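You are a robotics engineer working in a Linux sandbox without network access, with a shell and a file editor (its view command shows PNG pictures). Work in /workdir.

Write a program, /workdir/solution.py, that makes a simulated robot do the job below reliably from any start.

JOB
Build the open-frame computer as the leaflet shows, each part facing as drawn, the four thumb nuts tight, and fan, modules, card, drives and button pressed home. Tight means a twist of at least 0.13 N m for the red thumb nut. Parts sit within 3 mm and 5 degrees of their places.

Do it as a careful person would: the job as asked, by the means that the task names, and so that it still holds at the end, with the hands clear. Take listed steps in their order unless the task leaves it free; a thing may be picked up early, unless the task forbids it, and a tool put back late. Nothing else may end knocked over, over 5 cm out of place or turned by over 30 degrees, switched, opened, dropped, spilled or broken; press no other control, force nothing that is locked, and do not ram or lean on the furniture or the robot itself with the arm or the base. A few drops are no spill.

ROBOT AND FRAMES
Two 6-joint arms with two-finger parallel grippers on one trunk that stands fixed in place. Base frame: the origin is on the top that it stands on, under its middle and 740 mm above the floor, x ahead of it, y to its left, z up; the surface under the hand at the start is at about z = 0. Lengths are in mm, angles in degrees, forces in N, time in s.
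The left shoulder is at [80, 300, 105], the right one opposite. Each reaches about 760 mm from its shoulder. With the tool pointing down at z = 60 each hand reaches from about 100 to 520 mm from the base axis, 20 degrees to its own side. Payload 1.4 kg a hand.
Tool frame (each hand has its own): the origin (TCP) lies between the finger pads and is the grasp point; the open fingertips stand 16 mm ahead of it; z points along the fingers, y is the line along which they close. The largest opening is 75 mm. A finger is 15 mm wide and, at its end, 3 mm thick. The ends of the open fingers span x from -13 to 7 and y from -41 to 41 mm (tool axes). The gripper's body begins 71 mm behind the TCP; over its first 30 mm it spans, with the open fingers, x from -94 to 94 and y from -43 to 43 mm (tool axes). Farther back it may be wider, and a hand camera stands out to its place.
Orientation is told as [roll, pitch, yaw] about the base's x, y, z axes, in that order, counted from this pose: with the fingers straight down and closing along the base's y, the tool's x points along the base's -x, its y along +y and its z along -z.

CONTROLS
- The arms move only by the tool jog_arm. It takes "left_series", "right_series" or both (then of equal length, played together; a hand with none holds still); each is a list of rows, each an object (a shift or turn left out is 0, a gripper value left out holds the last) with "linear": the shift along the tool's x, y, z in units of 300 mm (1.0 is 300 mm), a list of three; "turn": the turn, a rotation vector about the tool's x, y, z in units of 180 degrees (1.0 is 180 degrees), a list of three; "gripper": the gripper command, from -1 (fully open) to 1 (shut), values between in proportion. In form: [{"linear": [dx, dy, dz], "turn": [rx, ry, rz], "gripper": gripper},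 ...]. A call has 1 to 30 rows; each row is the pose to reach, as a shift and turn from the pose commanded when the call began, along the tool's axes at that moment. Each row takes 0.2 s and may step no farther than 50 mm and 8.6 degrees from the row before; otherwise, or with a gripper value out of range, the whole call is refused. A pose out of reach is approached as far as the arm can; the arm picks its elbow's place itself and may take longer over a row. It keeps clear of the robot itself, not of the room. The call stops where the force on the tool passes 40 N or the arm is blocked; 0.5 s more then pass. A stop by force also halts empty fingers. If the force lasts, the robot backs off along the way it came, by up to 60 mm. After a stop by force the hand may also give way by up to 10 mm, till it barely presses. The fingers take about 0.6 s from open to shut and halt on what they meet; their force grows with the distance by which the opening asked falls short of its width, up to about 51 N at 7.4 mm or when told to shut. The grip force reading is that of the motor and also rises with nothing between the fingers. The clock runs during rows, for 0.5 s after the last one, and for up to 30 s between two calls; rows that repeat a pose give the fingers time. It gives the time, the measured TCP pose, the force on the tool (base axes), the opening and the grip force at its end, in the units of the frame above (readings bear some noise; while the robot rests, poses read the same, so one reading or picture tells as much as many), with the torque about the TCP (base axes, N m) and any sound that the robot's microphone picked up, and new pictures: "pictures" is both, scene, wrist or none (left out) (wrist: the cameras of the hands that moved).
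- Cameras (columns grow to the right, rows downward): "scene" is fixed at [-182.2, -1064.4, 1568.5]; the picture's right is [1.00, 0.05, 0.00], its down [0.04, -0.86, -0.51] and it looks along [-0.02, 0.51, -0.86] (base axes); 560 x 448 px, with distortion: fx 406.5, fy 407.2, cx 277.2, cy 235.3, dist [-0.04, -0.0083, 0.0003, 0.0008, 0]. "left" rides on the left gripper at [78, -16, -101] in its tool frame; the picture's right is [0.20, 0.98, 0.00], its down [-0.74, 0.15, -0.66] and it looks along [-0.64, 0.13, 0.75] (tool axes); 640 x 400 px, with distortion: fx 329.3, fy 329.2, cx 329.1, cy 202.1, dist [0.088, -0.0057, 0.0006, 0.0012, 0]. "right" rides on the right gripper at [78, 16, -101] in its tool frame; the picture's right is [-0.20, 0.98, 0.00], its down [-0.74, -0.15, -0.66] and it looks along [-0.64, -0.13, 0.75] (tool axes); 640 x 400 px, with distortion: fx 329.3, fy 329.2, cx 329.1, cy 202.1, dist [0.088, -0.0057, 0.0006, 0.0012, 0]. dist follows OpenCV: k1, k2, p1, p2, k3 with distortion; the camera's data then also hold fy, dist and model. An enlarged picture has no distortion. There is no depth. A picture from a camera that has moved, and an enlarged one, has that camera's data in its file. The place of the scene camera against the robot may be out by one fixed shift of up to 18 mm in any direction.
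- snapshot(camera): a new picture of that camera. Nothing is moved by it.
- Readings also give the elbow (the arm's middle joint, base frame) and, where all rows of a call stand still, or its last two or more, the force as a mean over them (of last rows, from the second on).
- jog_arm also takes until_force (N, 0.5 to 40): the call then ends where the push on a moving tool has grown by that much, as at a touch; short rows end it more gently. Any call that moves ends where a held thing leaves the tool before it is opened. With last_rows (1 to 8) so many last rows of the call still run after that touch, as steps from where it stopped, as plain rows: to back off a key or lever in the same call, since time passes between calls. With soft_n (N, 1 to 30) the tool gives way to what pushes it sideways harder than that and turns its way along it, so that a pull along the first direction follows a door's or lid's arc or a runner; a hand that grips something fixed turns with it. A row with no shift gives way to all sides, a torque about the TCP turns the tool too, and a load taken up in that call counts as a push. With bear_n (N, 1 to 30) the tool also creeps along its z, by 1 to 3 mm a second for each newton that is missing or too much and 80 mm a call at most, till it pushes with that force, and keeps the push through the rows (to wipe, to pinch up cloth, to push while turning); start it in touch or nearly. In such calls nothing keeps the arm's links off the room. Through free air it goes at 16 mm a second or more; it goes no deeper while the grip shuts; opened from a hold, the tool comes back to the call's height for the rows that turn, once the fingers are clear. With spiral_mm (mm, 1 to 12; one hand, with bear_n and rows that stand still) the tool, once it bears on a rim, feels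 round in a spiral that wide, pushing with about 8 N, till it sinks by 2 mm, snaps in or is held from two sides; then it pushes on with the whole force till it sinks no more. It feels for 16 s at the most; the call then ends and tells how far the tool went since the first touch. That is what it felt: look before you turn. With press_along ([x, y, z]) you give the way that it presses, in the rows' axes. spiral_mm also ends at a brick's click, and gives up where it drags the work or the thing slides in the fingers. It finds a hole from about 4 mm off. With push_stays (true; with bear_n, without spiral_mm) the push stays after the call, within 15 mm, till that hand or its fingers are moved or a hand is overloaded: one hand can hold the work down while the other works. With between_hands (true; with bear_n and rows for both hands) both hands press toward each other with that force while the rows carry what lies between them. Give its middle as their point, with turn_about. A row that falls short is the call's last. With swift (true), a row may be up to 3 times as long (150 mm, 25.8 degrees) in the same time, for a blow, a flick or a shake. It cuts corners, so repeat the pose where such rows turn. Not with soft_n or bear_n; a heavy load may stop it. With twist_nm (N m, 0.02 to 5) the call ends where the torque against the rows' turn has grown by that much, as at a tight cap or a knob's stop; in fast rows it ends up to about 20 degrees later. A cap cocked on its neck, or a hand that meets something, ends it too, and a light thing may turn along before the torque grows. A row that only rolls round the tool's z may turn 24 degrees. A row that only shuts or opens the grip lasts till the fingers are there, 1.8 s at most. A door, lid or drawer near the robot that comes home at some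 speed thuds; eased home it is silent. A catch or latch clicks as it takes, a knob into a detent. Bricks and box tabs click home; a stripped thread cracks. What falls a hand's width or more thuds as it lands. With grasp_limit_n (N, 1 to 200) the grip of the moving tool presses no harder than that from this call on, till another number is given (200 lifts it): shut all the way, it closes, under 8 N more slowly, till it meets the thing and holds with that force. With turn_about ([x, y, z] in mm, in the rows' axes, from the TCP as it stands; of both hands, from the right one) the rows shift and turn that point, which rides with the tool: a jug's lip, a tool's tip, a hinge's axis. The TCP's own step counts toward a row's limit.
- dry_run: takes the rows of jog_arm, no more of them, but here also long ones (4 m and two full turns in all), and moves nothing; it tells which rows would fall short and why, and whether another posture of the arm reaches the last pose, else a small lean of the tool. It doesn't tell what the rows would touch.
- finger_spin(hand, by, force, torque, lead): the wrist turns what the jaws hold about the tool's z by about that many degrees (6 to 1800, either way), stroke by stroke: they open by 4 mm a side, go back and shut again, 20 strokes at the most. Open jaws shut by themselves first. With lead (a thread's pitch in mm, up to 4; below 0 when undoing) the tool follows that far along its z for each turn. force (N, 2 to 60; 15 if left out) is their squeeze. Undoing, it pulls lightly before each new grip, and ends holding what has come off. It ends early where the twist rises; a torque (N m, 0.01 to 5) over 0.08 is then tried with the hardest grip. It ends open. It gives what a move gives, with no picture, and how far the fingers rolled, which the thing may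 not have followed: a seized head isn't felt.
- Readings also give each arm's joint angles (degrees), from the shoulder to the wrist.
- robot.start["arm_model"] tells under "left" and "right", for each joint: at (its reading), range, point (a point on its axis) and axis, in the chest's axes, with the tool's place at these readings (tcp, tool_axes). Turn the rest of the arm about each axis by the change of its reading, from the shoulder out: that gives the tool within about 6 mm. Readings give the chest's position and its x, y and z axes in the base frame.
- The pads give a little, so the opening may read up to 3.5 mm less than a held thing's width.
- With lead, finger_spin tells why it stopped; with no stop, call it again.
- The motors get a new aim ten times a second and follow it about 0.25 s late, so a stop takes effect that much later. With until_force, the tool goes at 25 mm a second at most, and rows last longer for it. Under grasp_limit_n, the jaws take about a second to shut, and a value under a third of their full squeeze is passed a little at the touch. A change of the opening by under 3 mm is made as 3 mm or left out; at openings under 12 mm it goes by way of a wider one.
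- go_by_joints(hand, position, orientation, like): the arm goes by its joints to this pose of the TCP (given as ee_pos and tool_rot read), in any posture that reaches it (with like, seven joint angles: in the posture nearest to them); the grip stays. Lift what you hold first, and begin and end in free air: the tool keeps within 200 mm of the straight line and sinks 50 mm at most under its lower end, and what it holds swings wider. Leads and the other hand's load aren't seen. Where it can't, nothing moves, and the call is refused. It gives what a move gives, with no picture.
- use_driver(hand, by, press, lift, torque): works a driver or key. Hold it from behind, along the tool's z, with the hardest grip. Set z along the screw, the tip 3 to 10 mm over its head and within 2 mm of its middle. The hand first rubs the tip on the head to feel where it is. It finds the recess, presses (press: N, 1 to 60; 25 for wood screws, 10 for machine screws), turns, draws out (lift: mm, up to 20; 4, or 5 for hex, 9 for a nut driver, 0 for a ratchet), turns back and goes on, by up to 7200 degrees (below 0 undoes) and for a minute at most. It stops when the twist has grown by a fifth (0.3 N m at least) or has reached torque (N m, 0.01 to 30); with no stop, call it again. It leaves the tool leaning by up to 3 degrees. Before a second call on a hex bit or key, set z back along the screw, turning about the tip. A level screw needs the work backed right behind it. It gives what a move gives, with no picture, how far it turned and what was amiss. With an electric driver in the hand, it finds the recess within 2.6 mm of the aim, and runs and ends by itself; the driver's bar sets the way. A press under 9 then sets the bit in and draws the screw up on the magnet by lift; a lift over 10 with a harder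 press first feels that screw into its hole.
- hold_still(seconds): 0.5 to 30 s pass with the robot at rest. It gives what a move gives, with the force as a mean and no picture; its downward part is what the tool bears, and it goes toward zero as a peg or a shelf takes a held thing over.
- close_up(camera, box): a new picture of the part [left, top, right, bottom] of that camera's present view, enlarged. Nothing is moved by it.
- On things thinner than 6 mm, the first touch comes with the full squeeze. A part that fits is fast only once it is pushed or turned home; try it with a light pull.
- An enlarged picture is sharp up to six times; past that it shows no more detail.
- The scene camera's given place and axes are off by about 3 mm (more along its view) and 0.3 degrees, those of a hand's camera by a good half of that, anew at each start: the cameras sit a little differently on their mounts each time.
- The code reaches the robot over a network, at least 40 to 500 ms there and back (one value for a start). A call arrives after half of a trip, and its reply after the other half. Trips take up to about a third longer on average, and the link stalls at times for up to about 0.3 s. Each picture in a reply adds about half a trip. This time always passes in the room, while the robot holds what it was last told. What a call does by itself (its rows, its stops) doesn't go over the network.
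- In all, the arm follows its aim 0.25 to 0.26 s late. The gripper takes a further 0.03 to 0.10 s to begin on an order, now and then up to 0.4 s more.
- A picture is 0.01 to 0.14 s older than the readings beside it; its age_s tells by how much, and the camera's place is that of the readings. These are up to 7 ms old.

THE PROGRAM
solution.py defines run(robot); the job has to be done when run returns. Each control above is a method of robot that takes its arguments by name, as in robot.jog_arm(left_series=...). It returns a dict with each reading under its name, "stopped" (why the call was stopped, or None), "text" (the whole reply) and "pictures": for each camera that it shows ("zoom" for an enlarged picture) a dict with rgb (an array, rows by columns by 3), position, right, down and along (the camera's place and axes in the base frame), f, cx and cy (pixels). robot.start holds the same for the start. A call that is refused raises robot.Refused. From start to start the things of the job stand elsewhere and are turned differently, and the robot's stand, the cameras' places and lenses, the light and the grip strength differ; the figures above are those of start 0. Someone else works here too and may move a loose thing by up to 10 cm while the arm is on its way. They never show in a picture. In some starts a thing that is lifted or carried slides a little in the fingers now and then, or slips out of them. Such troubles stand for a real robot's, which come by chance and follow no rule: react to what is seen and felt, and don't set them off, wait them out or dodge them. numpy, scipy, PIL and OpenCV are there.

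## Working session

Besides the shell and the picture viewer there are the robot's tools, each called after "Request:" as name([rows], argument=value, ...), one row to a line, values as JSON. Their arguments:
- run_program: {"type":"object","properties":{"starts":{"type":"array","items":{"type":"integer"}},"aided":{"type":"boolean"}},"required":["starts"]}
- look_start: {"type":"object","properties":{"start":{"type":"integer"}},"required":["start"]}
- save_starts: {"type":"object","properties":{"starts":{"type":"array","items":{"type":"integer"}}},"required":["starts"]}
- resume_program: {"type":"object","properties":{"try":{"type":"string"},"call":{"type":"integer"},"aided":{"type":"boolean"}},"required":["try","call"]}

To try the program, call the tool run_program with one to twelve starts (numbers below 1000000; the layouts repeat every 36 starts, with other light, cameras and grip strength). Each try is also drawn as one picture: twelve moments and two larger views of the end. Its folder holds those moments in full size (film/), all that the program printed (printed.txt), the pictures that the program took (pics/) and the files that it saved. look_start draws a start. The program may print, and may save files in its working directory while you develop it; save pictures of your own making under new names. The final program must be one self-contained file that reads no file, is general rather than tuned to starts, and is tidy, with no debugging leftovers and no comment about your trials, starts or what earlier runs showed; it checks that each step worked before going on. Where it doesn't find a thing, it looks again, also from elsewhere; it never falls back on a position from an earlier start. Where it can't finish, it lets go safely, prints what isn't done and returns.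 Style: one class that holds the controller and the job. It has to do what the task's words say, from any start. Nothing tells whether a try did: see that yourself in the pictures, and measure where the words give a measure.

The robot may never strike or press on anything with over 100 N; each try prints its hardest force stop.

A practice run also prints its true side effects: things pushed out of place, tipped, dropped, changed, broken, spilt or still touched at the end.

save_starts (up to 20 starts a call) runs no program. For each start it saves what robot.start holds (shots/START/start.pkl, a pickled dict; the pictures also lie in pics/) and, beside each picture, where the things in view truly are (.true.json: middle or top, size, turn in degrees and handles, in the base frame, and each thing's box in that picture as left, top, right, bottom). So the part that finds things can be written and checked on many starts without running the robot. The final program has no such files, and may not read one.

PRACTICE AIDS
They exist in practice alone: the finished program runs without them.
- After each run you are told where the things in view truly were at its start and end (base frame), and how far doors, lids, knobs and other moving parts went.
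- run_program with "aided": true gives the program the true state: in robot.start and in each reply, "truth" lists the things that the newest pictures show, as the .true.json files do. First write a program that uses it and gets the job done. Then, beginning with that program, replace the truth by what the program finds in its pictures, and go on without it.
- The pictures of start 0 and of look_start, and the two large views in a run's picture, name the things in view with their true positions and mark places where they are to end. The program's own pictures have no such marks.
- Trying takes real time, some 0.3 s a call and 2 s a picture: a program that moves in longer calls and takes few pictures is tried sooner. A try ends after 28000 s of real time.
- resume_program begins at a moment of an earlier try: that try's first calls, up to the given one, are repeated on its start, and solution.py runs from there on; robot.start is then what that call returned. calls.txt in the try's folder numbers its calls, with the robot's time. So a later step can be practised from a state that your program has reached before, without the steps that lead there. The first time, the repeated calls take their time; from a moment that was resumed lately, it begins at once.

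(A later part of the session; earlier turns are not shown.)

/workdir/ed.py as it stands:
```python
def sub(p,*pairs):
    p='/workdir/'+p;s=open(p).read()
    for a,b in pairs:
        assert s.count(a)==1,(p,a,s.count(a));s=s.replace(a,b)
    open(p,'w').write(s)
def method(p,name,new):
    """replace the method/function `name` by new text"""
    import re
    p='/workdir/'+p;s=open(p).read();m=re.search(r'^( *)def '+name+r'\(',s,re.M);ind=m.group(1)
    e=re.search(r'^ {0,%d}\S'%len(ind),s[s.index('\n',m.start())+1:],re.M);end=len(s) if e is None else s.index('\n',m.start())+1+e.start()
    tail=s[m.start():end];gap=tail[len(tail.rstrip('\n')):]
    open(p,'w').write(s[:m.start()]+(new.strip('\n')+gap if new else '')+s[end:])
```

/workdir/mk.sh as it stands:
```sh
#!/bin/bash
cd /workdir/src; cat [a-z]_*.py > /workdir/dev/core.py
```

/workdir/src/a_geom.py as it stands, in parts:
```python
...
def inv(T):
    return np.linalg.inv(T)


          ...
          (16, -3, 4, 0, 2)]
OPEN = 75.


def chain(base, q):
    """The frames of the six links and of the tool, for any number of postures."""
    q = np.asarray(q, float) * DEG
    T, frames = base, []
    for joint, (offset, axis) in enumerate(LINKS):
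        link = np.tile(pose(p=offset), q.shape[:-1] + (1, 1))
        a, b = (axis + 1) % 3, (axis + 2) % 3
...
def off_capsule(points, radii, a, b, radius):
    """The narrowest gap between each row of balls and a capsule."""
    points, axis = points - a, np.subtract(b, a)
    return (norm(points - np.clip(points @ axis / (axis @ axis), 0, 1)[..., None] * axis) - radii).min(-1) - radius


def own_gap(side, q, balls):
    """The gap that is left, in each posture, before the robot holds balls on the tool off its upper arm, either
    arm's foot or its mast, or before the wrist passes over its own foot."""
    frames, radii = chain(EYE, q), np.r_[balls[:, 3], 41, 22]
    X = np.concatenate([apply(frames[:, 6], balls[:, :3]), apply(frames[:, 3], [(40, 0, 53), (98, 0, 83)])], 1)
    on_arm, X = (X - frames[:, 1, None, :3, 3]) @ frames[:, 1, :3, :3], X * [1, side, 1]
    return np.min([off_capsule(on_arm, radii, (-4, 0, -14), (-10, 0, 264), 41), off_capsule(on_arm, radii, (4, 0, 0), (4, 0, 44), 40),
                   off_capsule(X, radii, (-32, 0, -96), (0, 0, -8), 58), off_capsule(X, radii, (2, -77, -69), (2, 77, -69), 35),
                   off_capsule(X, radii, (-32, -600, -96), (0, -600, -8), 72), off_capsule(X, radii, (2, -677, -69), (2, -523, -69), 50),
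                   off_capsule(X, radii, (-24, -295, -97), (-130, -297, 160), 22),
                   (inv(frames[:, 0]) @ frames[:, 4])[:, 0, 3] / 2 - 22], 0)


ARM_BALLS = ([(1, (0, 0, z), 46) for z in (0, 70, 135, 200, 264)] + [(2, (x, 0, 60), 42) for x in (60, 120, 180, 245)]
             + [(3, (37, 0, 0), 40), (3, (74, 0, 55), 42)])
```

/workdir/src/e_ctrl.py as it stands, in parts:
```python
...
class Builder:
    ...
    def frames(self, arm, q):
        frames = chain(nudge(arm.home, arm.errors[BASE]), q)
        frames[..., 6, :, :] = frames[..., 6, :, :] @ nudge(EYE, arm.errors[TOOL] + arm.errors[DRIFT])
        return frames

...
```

```bash
cd /workdir && cat src/e_ctrl.py src/d_parts.py
```

```text
OFFSET, GIVE, SAG, BASE, TOOL, DRIFT = (slice(k, k + 6) for k in range(0, 36, 6))
DRIFT_COV = spread(.45, .13)
ARM_COV = block_diag(np.diag(np.r_[1.5, 2, 2.5, 3, 2.5, 4, .06, .03, .03, .05, .04, .04, .01, .3, .5, .8, .5, 1] ** 2),
                     spread([8, 6, 4], [.6, 1, .4]), spread(.8, .3), DRIFT_COV)
LEEWAY = 8.
TILT = dict(module=(3, .3), card=(.3, 2), drive=(.3, 1))


class Builder:
    """The controller and the job."""

    def __init__(self, robot):
        self.robot, self.reply = robot, robot.start
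        self.rng = np.random.default_rng(0)
        self.cov, self.paper = np.zeros((0, 0)), np.zeros(CHART.shape[:2])
        self.things, self.current, self.holds, self.snapped, self.last_seen = [], None, [], False, None
        self.hints, self.leeway = [], LEEWAY
        self.arms = [self.make_arm('left', 1), self.make_arm('right', -1)]

    # ------------------------------------------------------------ readings and estimates

    def make_arm(self, name, side):
        arm = Record(name=name, side=side, home=at(60, 300 * side, 105), errors=np.zeros(36), woods=[],
                     held=None, grip=None, parked=False, synced=False, width=OPEN)
        arm.errors[GIVE] = [-.38, -.07, -.06, -.13, -.15, -.16]
        arm.states = self.add_states(ARM_COV)
        arm.drift = slice(arm.states.stop - 6, arm.states.stop)
        reading = self.reading(arm)
        arm.read = arm.cmd = posture(arm.home, reading)
        arm.lens = self.reply['pictures'][name]
        arm.mount = arm.told_mount = inv(reading) @ camera_pose(arm.lens)
        return arm

    def add_states(self, cov):
        n = len(self.cov)
        self.cov = np.pad(self.cov, (0, len(cov)))
        self.cov[n:, n:] = cov
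        return slice(n, n + len(cov))

    def add_thing(self, kind, T, cov):
        thing = Record(kind=kind, shape=SHAPES[kind], T=T, holder=None, placed=kind == 'frame',
                       origin=T, stand=None, shunned=0., merit=0., states=self.add_states(cov))
        self.things.append(thing)
        return thing

    def restart(self, thing, T, cov, holder=None):
        """Gives a thing a new pose, in the room or in a hand, and forgets what was known of it."""
        self.cov[thing.states] = self.cov[:, thing.states] = 0
        self.cov[thing.states, thing.states] = cov
        thing.T, thing.holder = T, holder

    def forget(self, thing):
        """Gives up the place of a loose thing, and of its twin in the same stand."""
        self.last_seen = self.where(thing)
        self.things = [other for other in self.things if other.kind != thing.kind or other.placed
                       or norm(other.T[:3, 3] - thing.T[:3, 3]) > (1 if PARTS[thing.kind].stands else 60)]

    def allow_sliding(self):
        """Allows for the frame to have slid a little on the table, with all that is on it."""
        A, frame = np.zeros((len(self.cov), 6)), self.all_of('frame')[0]
        for thing in self.things:
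            if thing.placed and thing.holder is None:
                A[thing.states] = adjoint(inv(thing.T) @ frame.T)
        self.cov += A @ spread([.6, .6, 0], [0, 0, .2]) @ A.T

    def all_of(self, kind):
        return [thing for thing in self.things if thing.kind == kind]

    def reading(self, arm):
        return at(*self.reply[arm.name + '_ee_pos'], *self.reply[arm.name + '_tool_rot'][::-1]) @ DOWN

    def call(self, control, **arguments):
        try:
            self.reply = getattr(self.robot, control)(**arguments)
        except self.robot.Refused as refusal:
            for arm in self.arms:
                if arm.name + '_series' in arguments or arguments.get('hand') == arm.name:
                    arm.cmd, arm.synced = arm.read, False
            raise RuntimeError(f'the robot refuses: {refusal}') from None
        self.listen(self.reply)
        for arm in self.arms:
            arm.width = self.reply[arm.name + '_gripper_width']
            self.note_reading(arm, self.reading(arm))
            if arm.name + '_series' in arguments and (self.reply['stopped'] or 'out of reach' in self.reply['text']):
                arm.cmd, arm.synced = arm.read, False
                self.cov[arm.drift, arm.drift] += 2 * DRIFT_COV
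        for arm in self.arms:
            if arm.held is not None and arm.width < .6 * PARTS[arm.held.kind].widths[arm.grip] - 1:
                self.lose(arm)
        return self.reply

    def listen(self, reply):
        """Notes the sounds with which a push fit goes home and comes out again."""
        heard = str(reply.get('heard'))
        self.snapped = (self.snapped or 'snap' in heard) and 'pop' not in heard
        return reply

    def lose(self, arm):
        thing, arm.held = arm.held, None
        self.restart(thing, self.where(thing), spread(2, 2))
        if not thing.placed:
            self.forget(thing)
        raise RuntimeError('it slipped out of the fingers')

    def note_reading(self, arm, reading):
        """The part of an arm's error that no parameter explains is forgotten as the arm moves on."""
        read = posture(arm.home, reading)
        keep = np.exp(-np.abs(read - arm.read).sum() / 40)
        self.cov[arm.drift] *= keep
        self.cov[:, arm.drift] *= keep
        self.cov[arm.drift, arm.drift] += (1 - keep ** 2) * DRIFT_COV
        arm.errors[DRIFT] *= keep
        arm.read = read

    def lever(self, arm, q):
        """How hard the hand's weight pulls on each joint."""
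        frames = chain(arm.home, q)
        return jacobian(frames, pose(p=apply(frames[6], (-35, 0, -110))))[2] / DEG / 300

    def joints(self, arm):
        x = arm.errors
        return arm.read + x[OFFSET] + x[GIVE] * (arm.cmd - arm.read) + x[SAG] * self.lever(arm, arm.read)

    def frames(self, arm, q):
        frames = chain(nudge(arm.home, arm.errors[BASE]), q)
        frames[..., 6, :, :] = frames[..., 6, :, :] @ nudge(EYE, arm.errors[TOOL] + arm.errors[DRIFT])
        return frames

    def tool(self, arm):
        return self.frames(arm, self.joints(arm))[6]

    def solve(self, arm, tool):
        return posture(nudge(arm.home, arm.errors[BASE]), tool @ inv(nudge(EYE, arm.errors[TOOL] + arm.errors[DRIFT])))

    def where(self, thing):
        return thing.T if thing.holder is None else self.tool(thing.holder) @ thing.T

    def sensitivity(self, arm, T):
        """How a frame that rides on the arm's tool depends on all the states."""
        H = np.zeros((6, len(self.cov)))
        if arm is not None:
            frames = self.frames(arm, self.joints(arm))
            J, tool = jacobian(frames, T), adjoint(inv(T) @ frames[6])
            H[:, arm.states] = np.c_[J, J * (arm.cmd - arm.read), J * self.lever(arm, arm.read),
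                                     adjoint(inv(T) @ arm.home), tool, tool]
        return H

    def correct(self, H, info, pull):
        """The Kalman update for a measurement given by its information matrix and vector."""
        gain = self.cov @ H.T @ inv(np.eye(len(H)) + info @ H @ self.cov @ H.T)
        change = gain @ pull
        self.cov -= gain @ info @ H @ self.cov
        self.cov = (self.cov + self.cov.T) / 2
        for arm in self.arms:
            arm.errors += change[arm.states]
        for thing in self.things:
            thing.T = nudge(thing.T, change[thing.states])

    # ------------------------------------------------------------ looking

    def take(self, arm, point=None, size=60.):
        """A picture from the arm's camera; with a point, an enlarged one that is so many mm wide there."""
        if point is None:
            picture = self.listen(self.robot.snapshot(camera=arm.name))['pictures'][arm.name]
        else:
            wide, X = arm.lens, apply(inv(self.camera(arm)), point)
            whole = np.array(wide['rgb'].shape[1::-1])
            half = whole / 2 * np.clip(wide['f'] * size / max(X[2], 1) / whole[0], 1 / 6, 1)
            slope = X[:2] / max(X[2], 1)
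            middle = np.clip(wide['f'] * slope * (1 + wide['dist'][0] * slope @ slope) + [wide['cx'], wide['cy']],
                             half, whole - half)
            corners = np.r_[middle - half, middle + half].tolist()
            picture = self.listen(self.robot.close_up(camera=arm.name, box=corners))['pictures']['zoom']
        self.note_reading(arm, camera_pose(picture) @ inv(arm.told_mount))
        view = make_view(picture)
        view.arm, view.read, view.cmd, view.up = arm, arm.read, arm.cmd, self.camera(arm)[2, :3]
        view.grippers = [gripper_shape(each.width) for each in self.arms]
        return view

    def scene(self, view, without=None):
        """All that is known, in the frame of the view's camera."""
        seen = inv(self.camera(view.arm))
        return ([(gripper, seen @ self.tool(arm)) for gripper, arm in zip(view.grippers, self.arms)]
                + [(thing.shape, seen @ self.where(thing)) for thing in self.things if thing is not without])

    def camera(self, arm):
        return self.tool(arm) @ arm.mount

    def expect(self, arm, thing):
        """Where the arm's camera should see a thing, and how that depends on all the states."""
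        W = self.where(thing)
        H = self.sensitivity(thing.holder, W) - self.sensitivity(arm, W)
        H[:, thing.states] += np.eye(6)
        return inv(self.camera(arm)) @ W, H

    def upset(self, thing=None, arm=None):
        """The covariance, over all states, of a sudden shift of a thing and of a fault in what is known of an arm."""
        cov = np.zeros(self.cov.shape)
        if thing is not None and thing.holder is None:
            cov[thing.states, thing.states] = spread([3, 3, 2], [3, 3, 5]) * min(1, 60 / thing.shape.radius)
        elif thing is not None:
            A = adjoint(inv(thing.T) @ at(z=PAD))
            cov[thing.states, thing.states] = A @ spread([3, .3, 3], [1, 6, 1.5]) @ A.T
        if arm is not None:
            cov[arm.states, arm.states] = .08 * ARM_COV
        return cov

    def learn(self, view, thing, found):
        """Updates all states with a fit."""
        prior, H = self.expect(view.arm, thing)
        eye = apply(inv(found.M), (0, 0, 0))
        ray = np.r_[eye * (norm(eye) * .2 / view.f + .25) / thing.shape.radius, 0, 0, 0]
        soften = inv(np.eye(6) + found.info @ (spread(.1, 7 / thing.shape.radius) + np.outer(ray, ray)))
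        self.correct(H, soften @ found.info, soften @ (found.pull + found.info @ between(prior, found.M)))

    def measure(self, view, thing, upsets=()):
        """Fits a thing to a view, and learns from it if the fit is good. Returns the fit, or None if too little shows.
        upsets: covariances to allow for in turn, each with the score under which it is tried and the one it must reach."""
        (prior, H), others = self.expect(view.arm, thing), self.scene(view, thing)
        cov, allowed = H @ self.cov @ H.T + spread(.2, .1), 0
        found = fit(view, thing.shape, prior, cov, others, self.rng)
        if found is None or found.count < 20:
            return None
        for upset, poor, ample in upsets:
            score = found.score * found.good
            other = fit(view, thing.shape, prior, cov + H @ upset @ H.T, others, self.rng) if score < poor else None
            if other is not None and other.good and other.score > max(score + .08, ample) and other.count > .7 * found.count:
                found, allowed = other, upset
        if found.good:
            self.cov += allowed
            self.learn(view, thing, found)
        return found

    def look(self, arm, things, point=None, size=60., subject=None):
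        """Measures things in a new picture and returns the kinds that are clearly made out. The subject may have shifted.
        In a wide picture the first large thing also puts the arm's calibration to the test."""
        view, seen, untested = self.take(arm, point, size), set(), point is None
        for thing in things:
            upsets = [(self.upset(None, arm), .65, .4)] if untested and thing.holder is None else []
            if thing is subject and thing.holder is self.partner(arm):
                upset = self.upset(thing) + self.upset(None, thing.holder) / 4
                upsets = [(upset, .45, .55)] if PARTS[thing.kind].round else [(upset, .55, .45), (9 * upset, .45, .55)]
            elif thing is subject:
                upsets = [(self.upset(thing), .65, .4), (9 * self.upset(thing), .45, .55)]
            found = self.measure(view, thing, upsets)
            untested &= found is None or found.count < 100
            if found is not None and found.good and found.score > .43:
                seen.add(thing.kind)
        return seen

    def calibrate_mount(self, arm):
        """Finds where the camera sits from the outline of the open fingers."""
        view = self.take(arm, apply(self.tool(arm), (0, 0, -4)), 115)
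        found = fit(view, gripper_shape(arm.width, 1.), inv(arm.mount), spread(2, .1), [], self.rng)
        if found is not None and found.score > .4:
            arm.mount = inv(found.M)
        return found is not None and found.score > .4

    # ------------------------------------------------------------ room to move

    def slack(self, arm, q):
        """Degrees left to the nearest joint limit."""
        both = np.stack([q, q - arm.errors[OFFSET]])
        return np.nan_to_num(np.minimum(both - LOW, HIGH - both).min((0, -1)), nan=-99)

    def balls(self, arm, q, width, load=None):
        """Balls that fill the arm, its hand and a load (shape, pose in the hand) for each posture, their radii, and
        the gap that they leave to the robot itself."""
        q = np.reshape(q, (-1, 6))
        load = np.zeros((0, 4)) if load is None else np.insert(apply(load[1], load[0].hull), 3, 0, 1)
        hand, frames = np.r_[hand_balls(width, arm.side), load], self.frames(arm, q)
        links = np.stack([(frames[:, link] @ np.r_[p, 1.])[:, :3] for link, p, _ in ARM_BALLS], 1)
        own = own_gap(arm.side, q - arm.errors[OFFSET], np.r_[guarded_balls(width, arm.side), load + [0, 0, 0, 8]]) - self.leeway
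        return np.concatenate([links, apply(frames[:, 6], hand[:, :3])], 1), np.r_[[r for _, _, r in ARM_BALLS], hand[:, 3]], own

    def obstacles(self, arm, moved=(), other=None, parked=False):
        """Boxes round all that the arm must not touch. moved: pairs of a thing and another pose for it, or None;
        other: another posture and opening for the other arm."""
        poses = [[at(z=-50), at(-12, 0, 20), at(-12, 0, 50), at(-12, 0, 450)]]
        halves = [[(2000, 2000, 50), (52, 52, 20), (46, 46, 50), (30, 30, 400)]]
        for each in self.arms:
            poses.append([each.home @ at(z=-70), each.home @ at(z=-100)])
            halves.append([(38, 38, 35), (38, 102, 12)])
        for thing in self.things:
            T = next((T for one, T in moved if one is thing), None if thing.holder is arm else self.where(thing))
            if T is not None:
                poses.append(T @ thing.shape.box_poses)
                halves.append(thing.shape.box_halves)
< truncated lines 289-419 >
...int up (1) or down (-1) to this posture, or lets it rest there (0)."""
        x, friction = arm.errors, self.friction(arm, q)
        lead = friction.mean(0) + direction * (np.ptp(friction, axis=0) / 2 + extra) + self.burden(arm, q)
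        return np.clip(q - x[OFFSET] - x[SAG] * self.lever(arm, q) + (1 - x[GIVE]) * lead, LOW, HIGH)

    def follow(self, arm, postures, speed=28., rest=2):
        """Goes through postures at up to so many mm a row, slowly at both ends."""
        knots = np.array([self.joints(arm)] + list(postures))
        fine = np.concatenate([np.linspace(a, b, 12, endpoint=False) for a, b in zip(knots, knots[1:])] + [knots[-1:]])
        tools = chain(arm.home, fine)[:, 6]
        strides = np.maximum(norm(np.diff(tools[:, :3, 3], axis=0)), 3.5 * norm(np.diff(tools[:, :3, :3], axis=0).reshape(-1, 9)) / DEG)
        along, marks = np.r_[0, np.cumsum(strides + 1e-6)], [0.]
        while marks[-1] < along[-1]:
            marks.append(marks[-1] + min(speed, 6 + .7 * marks[-1], 2.5 + .4 * (along[-1] - marks[-1])))
        path = np.stack([np.interp(marks[1:], along, column) for column in fine.T], 1)
        q, direction, commands = knots[0], np.zeros(6), []
        for goal in path:
            going = np.abs(goal - q) > .08
            q, direction = np.where(going, goal, q), np.where(going, np.sign(goal - q), direction)
            commands.append(self.command(arm, q, direction))
        return self.drive(arm, commands + commands[-1:] * rest + [self.command(arm, q, 0)] * (rest > 0))

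    def slide(self, arm, goal, speed=8., rest=2):
        """Takes the tool straight to a pose."""
        T = self.tool(arm)
        step = between(T, goal)
        q = self.solve(arm, np.array([nudge(T, step * u) for u in np.linspace(0, 1, int(norm(step[:3]) / 8) + 2)[1:]]))
        q = q[np.cumprod(self.slack(arm, q) > -3) > 0]
        return len(q) > 0 and self.follow(arm, q, speed, rest)

    def travel(self, arm, goal, width=None, beyond=()):
        """Takes the arm to a posture by a free way, provided that it can go on from there to the postures beyond."""
        self.sync(arm)
        for attempt in range(4):
            path = self.route(arm, goal, max(arm.width, width or 0), attempt > 0)
            if path is None:
                break
            if self.permits(arm, [*path, *beyond]):
                return self.follow(arm, path)
        return False

    def settle(self, arm, T, goal, allowed, dip=False, tries=6):
        """Small moves of the surest joints till the frame T on the tool is at the goal, to within what is allowed
        along and about its axes (mm, degrees); with dip, till a dip would take it there. Returns the moves made."""
        allowed, extra = np.array(allowed) * [1, 1, 1, DEG, DEG, DEG], np.zeros(6)
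        subsets = np.array(list(itertools.product((0, 1), repeat=6)))
        for attempt in range(tries):
            q = self.joints(arm)
            frames = self.frames(arm, q)
            error, J = between(frames[6] @ T, goal) / allowed, jacobian(frames, frames[6] @ T) / allowed[:, None]
            if dip:
                error, J = error - J[:, 1] * error[2] / J[2, 1], J - np.outer(J[:, 1], J[2] / J[2, 1])
            J = J * subsets[:, None]
            moves = np.linalg.solve(J.transpose(0, 2, 1) @ J + .1 * np.eye(6), (error @ J)[..., None])
            costs = (((J @ moves)[..., 0] - error) ** 2).sum(1) + ((J * SCATTER) ** 2).sum((1, 2)) * .4
            if np.abs(error).max() < 1 or costs.argmin() == 0:
                return attempt
            move = moves[costs.argmin(), :, 0]
            direction = np.sign(move) * (np.abs(move) > .02)
            if not self.drive(arm, [self.command(arm, q + move, direction, extra)] * 3 + [self.command(arm, q + move, 0)]):
                break
            if norm(self.reply[arm.name + '_force']) > 12:
                break
            extra = np.clip(extra + .5 * direction * (q + move - self.joints(arm)), -.2, .6)
        return tries

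    def dip(self, arm, T, depth):
        """Lowers the frame T on the tool by the shoulder alone, which keeps it from straying."""
        q, shoulder = self.joints(arm), np.eye(6)[1]
        frames = self.frames(arm, q)
        angle = -depth / jacobian(frames, frames[6] @ T)[2, 1]
        steps = np.r_[np.linspace(0, angle, int(abs(depth) / 2.5) + 2), angle]
        return self.drive(arm, [self.command(arm, q + step * shoulder, shoulder * np.sign(angle)) for step in steps])

    def insight(self, arm, tool, thing):
        """The information about a held thing that a close view would give with the arm's tool at this pose."""
        camera, holder = tool @ arm.mount, thing.holder
        M = inv(camera) @ self.where(thing)
        f = np.clip(320 * M[2, 3] / (thing.shape.radius + 15), 330, 1950)
        view = Record(f=f, centre=[320, 200] - f * M[:2, 3] / max(M[2, 3], 1), up=camera[2, :3],
                      valid=np.pad(np.ones((400, 640), bool), 1))
        others = [(gripper_shape(arm.width), tool), (gripper_shape(holder.width), self.tool(holder))]
        others += [(one.shape, one.T) for one in self.things if one.placed]
        e = visible_edges(view, thing.shape, M, [(model, inv(camera) @ T) for model, T in others], 100)
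        return weighted_slopes(view, e, e.weight / 2 * np.clip(norm(e.change) ** 2, .05, 1)) @ e.J

    def vantages(self, arm, point):
        """Random postures in which the camera has a point in view beside the fingers, its distances and lines of sight."""
        bearing = np.arctan2(*(point - arm.home[:3, 3])[1::-1]) / DEG
        q = self.rng.uniform([bearing - 60, -50, -40, -70, -60, -100], [bearing + 60, 50, 60, 75, 60, 100], (12000, 6))
        cameras = self.frames(arm, q)[:, 6] @ arm.mount
        distance = norm(point - cameras[:, :3, 3])
        sight = (point - cameras[:, :3, 3]) / distance[:, None]
        x, y, z = np.einsum('ni,nij->jn', sight, cameras[:, :3, :3])
        usable = (self.slack(arm, q) > 6) & (np.abs(x) < .5) & (z > 0) & (y > -.42) & (y < .6 * np.abs(x) - .25) & (sight[:, 2] < -.22)
        return q[usable], distance[usable], sight[usable]

    def watch(self, arm, point, thing, allowed):
        """Puts the arm's camera where it best sees what the other arm holds over a point, if it can."""
        other, room = self.partner(arm), self.obstacles(arm, [(thing, None)])
        q, distance, sight = self.vantages(arm, point)
        tools, first = self.frames(arm, q)[:, 6], point - self.camera(other)[:3, 3]
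        usable = (norm(tools[:, :2, 3] - point[:2]) > 170) & (tools[:, 2, 3] > 70)
        costs = distance / 150 + sight[:, 2] ** 2 + norm(q - self.joints(arm)) / 300
        aslant = 3 * (sight @ first / norm(first)) ** 2 + 2 * (sight[:, :2] @ first[:2] / norm(first[:2])) ** 2
        known, options = self.insight(other, self.tool(other), thing) + inv(spread(3, 3)), []
        for k in sorted(np.flatnonzero(usable), key=lambda k: costs[k] + aslant[k] * (1, .2)[k % 2] + .5 * (1 - k % 2)):
            if len(options) < 36 and self.clearance(arm, q[k], arm.width, room)[0] > 28:
                line = point - sight[k] * np.geomspace(7, distance[k], 50)[:, None]
                hidden = np.clip(3 - gap(room, line, .08 * norm(line - point)), 0, 8)
                doubt = np.sqrt(np.diag(inv(known + self.insight(arm, tools[k], thing))) / np.diag(allowed))
                options.append((costs[k] + aslant[k] / 3 + hidden / 2 + 2 * norm(doubt), k))
        return any(self.travel(arm, q[k]) for _, k in sorted(options)[:2])

    def parking(self, arm):
        return np.array([45. * arm.side, -14, 0, 80, 0, 0])

    def park(self, arm):
        if not arm.parked:
            if not self.travel(arm, self.parking(arm)) and self.tool(arm)[2, 3] > 170:
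                self.go_to(arm, self.parking(arm))
            arm.parked = norm(self.joints(arm) - self.parking(arm)) < 20
        if arm.held is None and arm.width > 3:
            self.set_fingers(arm, 0)

# ---------------------------------------------------------------- how each part is handled

PAD = 9.
BACK = 40.
NUT_OPENING = 29.
LONGEST_STROKE = 204
PITCH = .7
TIGHT = .28
ANY_YAW = range(0, 360, 15)
SQUARE = range(0, 360, 90)
LEANS = range(-60, 61, 10)
SKEWS = np.array([0, 4, -4, 8, -8, 12, -12])


def grips(width, yaws, spots, leans, cost=0.):
    """Tool poses in a part's frame that put the pads on these spots and close across the part's y turned by each yaw."""
    return [(at(x, y, z + 4 * np.sin(lean * DEG) ** 2, yaw, lean) @ DOWN @ at(z=-PAD), width, cost + np.hypot(x, y) / 20)
            for yaw in yaws for x, y, z in spots for lean in leans]


def slab_grips(width, yaw, along, heights):
    """Grips on the faces of an upright slab, from above, from its ends and from below."""
    spots = [(u, heights[-1], range(-70, 71, 10)) for u in along] + [(u, heights[0], range(140, 221, 20)) for u in along[::2]]
    spots += [(u, z, np.sign(u) * np.arange(30, 131, 20)) for u in (along[0], along[-1]) for z in heights[1:-1]]
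    return [(at(yaw=yaw) @ at(u, 0, z, 0, lean) @ at(yaw=flip) @ DOWN @ at(z=-PAD), width, abs(u) / 20)
            for u, z, leans in spots for lean in leans for flip in (0, 180)]


def rescue_grips(kind, width, along, height):
    """Grips with the fingertips across a part that has fallen over."""
    spots, leans = [(u, 0, height) for u in along], range(-60, 61, 5 * len(along))
    return [(inv(lie) @ T, width, 0) for lie in LYING[kind] for T, _, _ in grips(width, (0, 180), spots, leans)]


def part(usual, turns, play, rise, mouth, rest=0., push=4., weight=0., stands=True, yields=None, rescue=()):
    """turns: the yaws that look alike; play: room beside each finger; rise: the lift that frees it; mouth and rest: its
    height over its seat when it starts to go in and when it lies there loose; push: the force that seats it;
    stands: whether it can be put down on the table; yields: the axis about which fingers that come askew turn it."""
    tools, widths, costs = map(np.array, zip(*usual, *rescue))
    pads, skews = (tools @ at(z=PAD))[:, :3, 3], [at(**{yields: angle}) for angle in SKEWS] if yields else [EYE]
    askew = np.array([[pose(p=pad) @ skew @ pose(p=-pad) @ tool for skew in skews] for pad, tool in zip(pads, tools)])
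    return Record(grips=tools, askew=askew, widths=widths, costs=costs, aside=(norm(pads[:, :2]) > 13) & (push > 20),
                  turns=np.array([at(yaw=yaw) for yaw in turns]), round=len(turns) > 4, play=play, rise=rise, mouth=mouth,
                  rest=rest, push=push, snaps=push > 20, weight=weight, stands=stands, yields=yields,
                  rescue=np.arange(len(tools)) >= len(usual))


PARTS = dict(
    spacer=part(grips(13, ANY_YAW, [(0, 0, 11)], LEANS), ANY_YAW, 8, STUD, STUD,
                rescue=rescue_grips('spacer', 13, [0], 8)),
    board=part(grips(43, (0, 180), [(2, 63.8, 12)], range(-30, 31, 10), -3), [0], 6, 20, STUD - 16, weight=3, stands=False),
    nut=part(grips(18, ANY_YAW, [(0, 0, 14.5)], LEANS), ANY_YAW, 8, 13, 12.4, 5,
             rescue=rescue_grips('nut', 18, [0], 10)),
    chip=part(grips(32, SQUARE, [(0, 0, 8.5)], range(-25, 26, 5)), [0], 8, 10, 2.7, push=2, stands=False),
    sink=part(grips(56, (0, 180), [(0, 0, 22)], LEANS) + grips(55, (90, 270), [(0, 0, 23)], LEANS, .5), (0, 180), 8, 15, 15,
              weight=1.5, yields='yaw'),
    fan=part([(at(yaw=yaw) @ T, width, cost) for yaw in SQUARE for T, width, cost in
              grips(56, [0], [(0, 0, 10), (-16, 0, 10), (16, 0, 10)], range(-45, 46, 5))],
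             SQUARE, 8, 12, 5.4, 1.5, 26, .4, yields='yaw'),
    module=part(slab_grips(6.6, 0, range(-54, 55, 18), (17, 22, 26)), [0], 7, 14, 7.2, 5.5, 30, .3, False, 'roll',
                rescue_grips('module', 33.7, (-25, 0, 25), 7.5)),
    card=part(slab_grips(18, 90, range(-54, 55, 18), (26, 42, 58)), [0], 9, 18, 10, 5.4, 30, 2.2, False, 'pitch',
              rescue_grips('card', 70.5, (-10, 10), 9)),
    button=part(grips(27, ANY_YAW, [(0, 0, 23.3)], LEANS), ANY_YAW, 8, 14, 13.2, 1.2, 28,
                rescue=rescue_grips('button', 27, [0], 14)),
    drive=part(slab_grips(6.8, 90, range(-24, 25, 12), (18, 40, 64, 88)), [0], 7, 26, 24, 5, 30, .7, False, 'pitch',
               rescue_grips('drive', 70, (-12, 0, 12), 7.5)),
)

STEPS = ([('spacer', 'frame', at(BOARD_X + x, y)) for x, y in HOLES] + [('board', 'frame', at(BOARD_X, 0, 17.6))]
         + [('nut', 'board', at(*hole)) for hole in HOLES[:2]]
         + [('chip', 'board', at(*SOCKET, 3)), ('sink', 'board', at(*SOCKET, 7.7))]
         + [('nut', 'board', at(*post, 13.7)) for post in POSTS] + [('fan', 'sink', at(z=29.6))]
         + [('module', 'board', at(*slot)) for slot in SLOTS] + [('card', 'board', at(*CARD_SLOT))]
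         + [('button', 'frame', at(*RING, 3))] + [('drive', 'frame', at(*bay)) for bay in BAYS[::-1]])
HOSTS = {'frame', 'board'}
KIT = Counter(['frame'] + [kind for kind, _, _ in STEPS])


def mouth_height(kind, seat):
    """How high over its seat a part starts to go in; two of the studs are short."""
    return PARTS[kind].mouth - 4 * (kind == 'spacer' and (seat[0, 3] - BOARD_X) * seat[1, 3] < 0)


def need(condition, trouble):
    if not condition:
        raise RuntimeError(trouble)


def cheapest(costs, extra, patience=400):
    """The index and the whole cost of the best entry, working out the dear extra cost only where it matters."""
    best = np.unravel_index(0, costs.shape), np.inf
    for flat in np.argsort(costs, None)[:patience]:
        k = np.unravel_index(flat, costs.shape)
        if costs[k] + .3 >= best[1]:
            break
        best = min(best, (k, costs[k] + extra(*k)), key=lambda entry: entry[1])
    return best


def gap(room, centres, radii):
    """The narrowest gap between balls and the boxes and balls of a room, up to 30 mm."""
    least, middle = min(30, (cdist(centres, room.centres) - radii[:, None] - room.radii).min()), centres.mean(0)
    near = (norm(np.maximum(np.abs(middle @ room.turns + room.shifts) - room.halves, 0))
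            < (norm(centres - middle) + radii).max() + least)
    outside = np.abs(centres @ room.turns[near] + room.shifts[near, None]) - room.halves[near, None]
    return (norm(np.maximum(outside, 0)) + np.minimum(outside.max(-1), 0) - radii).min(initial=least)


@functools.cache
def hand_gaps(kind):
    """The gap between the hands when the left holds a part with one grip (rows) and the right with another."""
    part = PARTS[kind]
    balls = hand_balls(0, 1)
    telling = (balls[:, 3] > 13) | np.isin(balls[:, 2], (14.5, -3, -21, -49))
    left, right = (np.array([apply(T, hand_balls(width, side)[telling, :3]) for T, width in zip(part.grips, part.widths)])
                   for side in (1, -1))
    radii = balls[telling, 3] + np.clip(-balls[telling, 2] / 8, 0, 12)
    return np.array([(cdist(right.reshape(-1, 3), hand).reshape(len(right), len(radii), -1) - radii - radii[:, None]).min((1, 2))
                     for hand in left])
```

```bash
cd /workdir && python - <<'E'
from ed import *
s=open('src/a_geom.py').read()
i=s.index("\n\nARM_BALLS = ");s=s[:i];open('src/a_geom.py','w').write(s)
sub('src/a_geom.py',("""    return np.min([off_capsule(on_arm, radii, (-4, 0, -14), (-10, 0, 264), 41), off_capsule(on_arm, radii, (4, 0, 0), (4, 0, 44), 40),
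                   off_capsule(X, radii, (-32, 0, -96), (0, 0, -8), 58), off_capsule(X, radii, (2, -77, -69), (2, 77, -69), 35),
                   off_capsule(X, radii, (-32, -600, -96), (0, -600, -8), 72), off_capsule(X, radii, (2, -677, -69), (2, -523, -69), 50),
                   off_capsule(X, radii, (-24, -295, -97), (-130, -297, 160), 22),
                   (inv(frames[:, 0]) @ frames[:, 4])[:, 0, 3] / 2 - 22], 0)
""","""    gaps = [off_capsule(on_arm, radii, *each) for each in UPPER_ARM] + [off_capsule(X, radii, *each) for each in TRUNK]
    return np.min(gaps + [(inv(frames[:, 0]) @ frames[:, 4])[:, 0, 3] / 2 - 22], 0)
"""),("""OPEN = 75.
""","""OPEN = 75.
ARM_BALLS = ([(1, (0, 0, z), 46) for z in (0, 70, 135, 200, 264)] + [(2, (x, 0, 60), 42) for x in (60, 120, 180, 245)]
             + [(3, (37, 0, 0), 40), (3, (74, 0, 55), 42)])

# Capsules (two ends and a radius): the upper arm in its own frame; both feet and the mast, from the left shoulder.
UPPER_ARM = [((-4, 0, -14), (-10, 0, 264), 41), ((4, 0, 0), (4, 0, 44), 40)]
TRUNK = [((-32, 0, -96), (0, 0, -8), 58), ((2, -77, -69), (2, 77, -69), 35), ((-32, -600, -96), (0, -600, -8), 88),
         ((2, -677, -69), (2, -523, -69), 35), ((-24, -295, -97), (-130, -297, 160), 22)]
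"""))
E
./mk.sh; tail -12 src/a_geom.py; sed -n 285,425p src/e_ctrl.py
```

```text
    points, axis = points - a, np.subtract(b, a)
    return (norm(points - np.clip(points @ axis / (axis @ axis), 0, 1)[..., None] * axis) - radii).min(-1) - radius


def own_gap(side, q, balls):
    """The gap that is left, in each posture, before the robot holds balls on the tool off its upper arm, either
    arm's foot or its mast, or before the wrist passes over its own foot."""
    frames, radii = chain(EYE, q), np.r_[balls[:, 3], 41, 22]
    X = np.concatenate([apply(frames[:, 6], balls[:, :3]), apply(frames[:, 3], [(40, 0, 53), (98, 0, 83)])], 1)
    on_arm, X = (X - frames[:, 1, None, :3, 3]) @ frames[:, 1, :3, :3], X * [1, side, 1]
    gaps = [off_capsule(on_arm, radii, *each) for each in UPPER_ARM] + [off_capsule(X, radii, *each) for each in TRUNK]
    return np.min(gaps + [(inv(frames[:, 0]) @ frames[:, 4])[:, 0, 3] / 2 - 22], 0)
            T = next((T for one, T in moved if one is thing), None if thing.holder is arm else self.where(thing))
            if T is not None:
                poses.append(T @ thing.shape.box_poses)
                halves.append(thing.shape.box_halves)
        partner = self.partner(arm)
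        centres, radii, _ = self.balls(partner, *(other or ((self.parking(partner), 0) if parked else
                                                           (self.joints(partner), partner.width))))
        back = inv(np.concatenate(poses))
        return Record(turns=back[:, :3, :3].transpose(0, 2, 1), shifts=back[:, :3, 3], halves=np.concatenate(halves),
                      centres=centres[0], radii=radii)

    def partner(self, arm):
        return self.arms[arm is self.arms[0]]

    def clearance(self, arm, q, width, room, load=None, wary=False):
        """The narrowest gap between the arm and the obstacles, up to 30 mm, for each posture. If wary, the thick
        parts of the arm count as thicker still."""
        centres, radii, own = self.balls(arm, q, width, load)
        radii, n = radii + wary * np.clip(.5 * radii - .7, 0, 8), len(ARM_BALLS)
        return np.minimum(2 * own, [min(gap(room, points[2:n], radii[2:n]), gap(room, points[n:], radii[n:])) for points in centres])

    def load(self, arm):
        return None if arm.held is None else (arm.held.shape, arm.held.T)

    def route(self, arm, goal, width, roundabout):
        """Postures that lead to the goal with room to spare, or None."""
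        start, room, load = self.joints(arm), self.obstacles(arm), self.load(arm)
        ends = self.frames(arm, np.array([start, goal]))[:, 6, :3, 3]
        tight = self.clearance(arm, [start, goal], width, room, load)

        def free(a, b, margin):
            q = np.linspace(a, b, int(np.abs((b - a) * [8, 8, 6, 4.5, 3.5, 2]).sum() / 14) + 2)
            away = cdist(self.frames(arm, q)[:, 6, :3, 3], ends)
            need = np.minimum((np.minimum(tight * .7, tight - 1.5) + .25 * away).min(1), margin)
            order = self.rng.permutation(len(q))
            return all((self.clearance(arm, q[k], width, room, load) >= need[k]).all()
                       for k in np.array_split(order, len(q) // 6 + 1))

        def raised(q):
            T = self.frames(arm, q)[6]
            lifted = self.solve(arm, at(z=self.rng.uniform(20, 110)) @ T)
            if self.rng.random() < .5 or self.slack(arm, lifted) < 2:
                lifted = q + self.rng.uniform([-8, -35, -20, -30, -8, -15], [8, 0, 25, 10, 8, 15]) * self.rng.uniform(.2, 1.3)
            return np.clip(lifted, LOW + 8, HIGH - 8)

        for margin in (22, 14, 8) if tight[1] > -2 else ():
            if not roundabout and free(start, goal, margin):
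                return [goal]
            trees = [[[start]], [[goal]]]
            for attempt in range(70):
                grow, far = trees[attempt % 2], trees[1 - attempt % 2]
                branch = grow[self.rng.integers(len(grow)) if attempt > 12 else 0]
                q = raised(branch[-1] + (far[0][0] - branch[-1]) * self.rng.choice([0, 0, .5 * self.rng.random()]))
                if free(branch[-1], q, margin):
                    grow.append(branch + [q])
                    for twig in sorted(far, key=lambda twig: norm(twig[-1] - q))[:3]:
                        if free(q, twig[-1], margin):
                            path = grow[-1] + twig[::-1]
                            return (path[::-1] if attempt % 2 else path)[1:]
        return None

    # ------------------------------------------------------------ moving

    def series(self, arm, commands):
        """The rows for joint commands; a turn runs on past half a circle."""
        steps = [between(chain(arm.home, arm.cmd)[6], T) for T in chain(arm.home, commands)[:, 6]]
        for before, step in zip(steps, steps[1:]):
            if norm(step[3:] - before[3:]) > np.pi:
                step[3:] *= 1 - 2 * np.pi / norm(step[3:])
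        return {arm.name + '_series': [dict(linear=(s[:3] / 300).tolist(), turn=(s[3:] / np.pi).tolist()) for s in steps]}

    def permits(self, arm, postures):
        """Whether the robot, which keeps well clear of itself, would let the arm go through these postures."""
        knots = [self.joints(arm), *postures]
        path = np.concatenate([np.linspace(a, b, 30 // len(postures) + 1)[1:] for a, b in zip(knots, knots[1:])])
        try:
            return 'would meet' not in self.robot.dry_run(**self.series(arm, [self.command(arm, q, 0) for q in path]))['text']
        except self.robot.Refused:
            return True

    def drive(self, arm, commands, **options):
        """Sends joint commands as rows. Returns whether all of them ran."""
        need(np.isfinite(commands).all(), 'the move is out of reach')
        arm.parked, dense, last = False, [], arm.cmd
        for q in commands:
            step = between(*chain(arm.home, [last, q])[:, 6])
            rows = max(norm(step[:3]) / 45, norm(step[3:]) / DEG / 7.5) / (3 if options.get('swift') else 1)
            dense += list(np.linspace(last, q, int(rows) + 2)[1:])
            last = q
        for k in range(0, len(dense), 30):
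            series, arm.cmd = self.series(arm, dense[k:k + 30]), dense[k:k + 30][-1]
            self.call('jog_arm', **series, **options)
            if arm.cmd is arm.read:
                return False
        return True

    def go_to(self, arm, command):
        """Lets the robot take the arm to a posture, without regard to the room."""
        T = chain(arm.home, command)[6]
        angles = Rotation.from_matrix((T @ DOWN)[:3, :3]).as_euler('xyz', degrees=True)
        arm.cmd = command
        self.call('go_by_joints', hand=arm.name, position=T[:3, 3].tolist(), orientation=angles.tolist())
        arm.synced = True

    def sync(self, arm):
        """Makes the commanded pose known again; if the robot refuses that here, the shoulder is raised a little first."""
        for attempt in range(4):
            try:
                return self.go_to(arm, np.clip(arm.cmd, LOW + attempt, HIGH - attempt))
            except RuntimeError:
                need(attempt < 3, 'the arm is stuck')
                self.drive(arm, [np.clip(arm.cmd - [0, 3, 0, 1, 0, 0], LOW, HIGH)])
                arm.cmd = arm.read

    def set_fingers(self, arm, width, **options):
        value = float(np.clip(1 - 2 * width / OPEN, -1, 1))
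        self.call('jog_arm', **{arm.name + '_series': [dict(gripper=value)]}, **options)

    def friction(self, arm, q):
        """How far the command leads each joint when it moves down (first row) and up."""
        return FRICTION + FRICTION_BY_LOAD * np.abs(self.lever(arm, q))

    def burden(self, arm, q):
        """How far the command leads each joint to bear what is held."""
        if arm.held is None:
            return 0
        centre = apply(self.frames(arm, q)[6] @ arm.held.T, arm.held.shape.middle)
        return -PARTS[arm.held.kind].weight * self.thrust(arm, q, centre)

    def thrust(self, arm, q, point, force=(0, 0, -1)):
        """How far the command leads each joint to push with a force at a point of the room."""
        return np.array(force) @ jacobian(self.frames(arm, q), pose(p=point))[:3] / DEG / STIFFNESS

    def command(self, arm, q, direction, extra=0.):
        """The command that drags each joint up (1) or down (-1) to this posture, or lets it rest there (0)."""
        x, friction = arm.errors, self.friction(arm, q)
        lead = friction.mean(0) + direction * (np.ptp(friction, axis=0) / 2 + extra) + self.burden(arm, q)
        return np.clip(q - x[OFFSET] - x[SAG] * self.lever(arm, q) + (1 - x[GIVE]) * lead, LOW, HIGH)

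    def follow(self, arm, postures, speed=28., rest=2):
        """Goes through postures at up to so many mm a row, slowly at both ends."""
```

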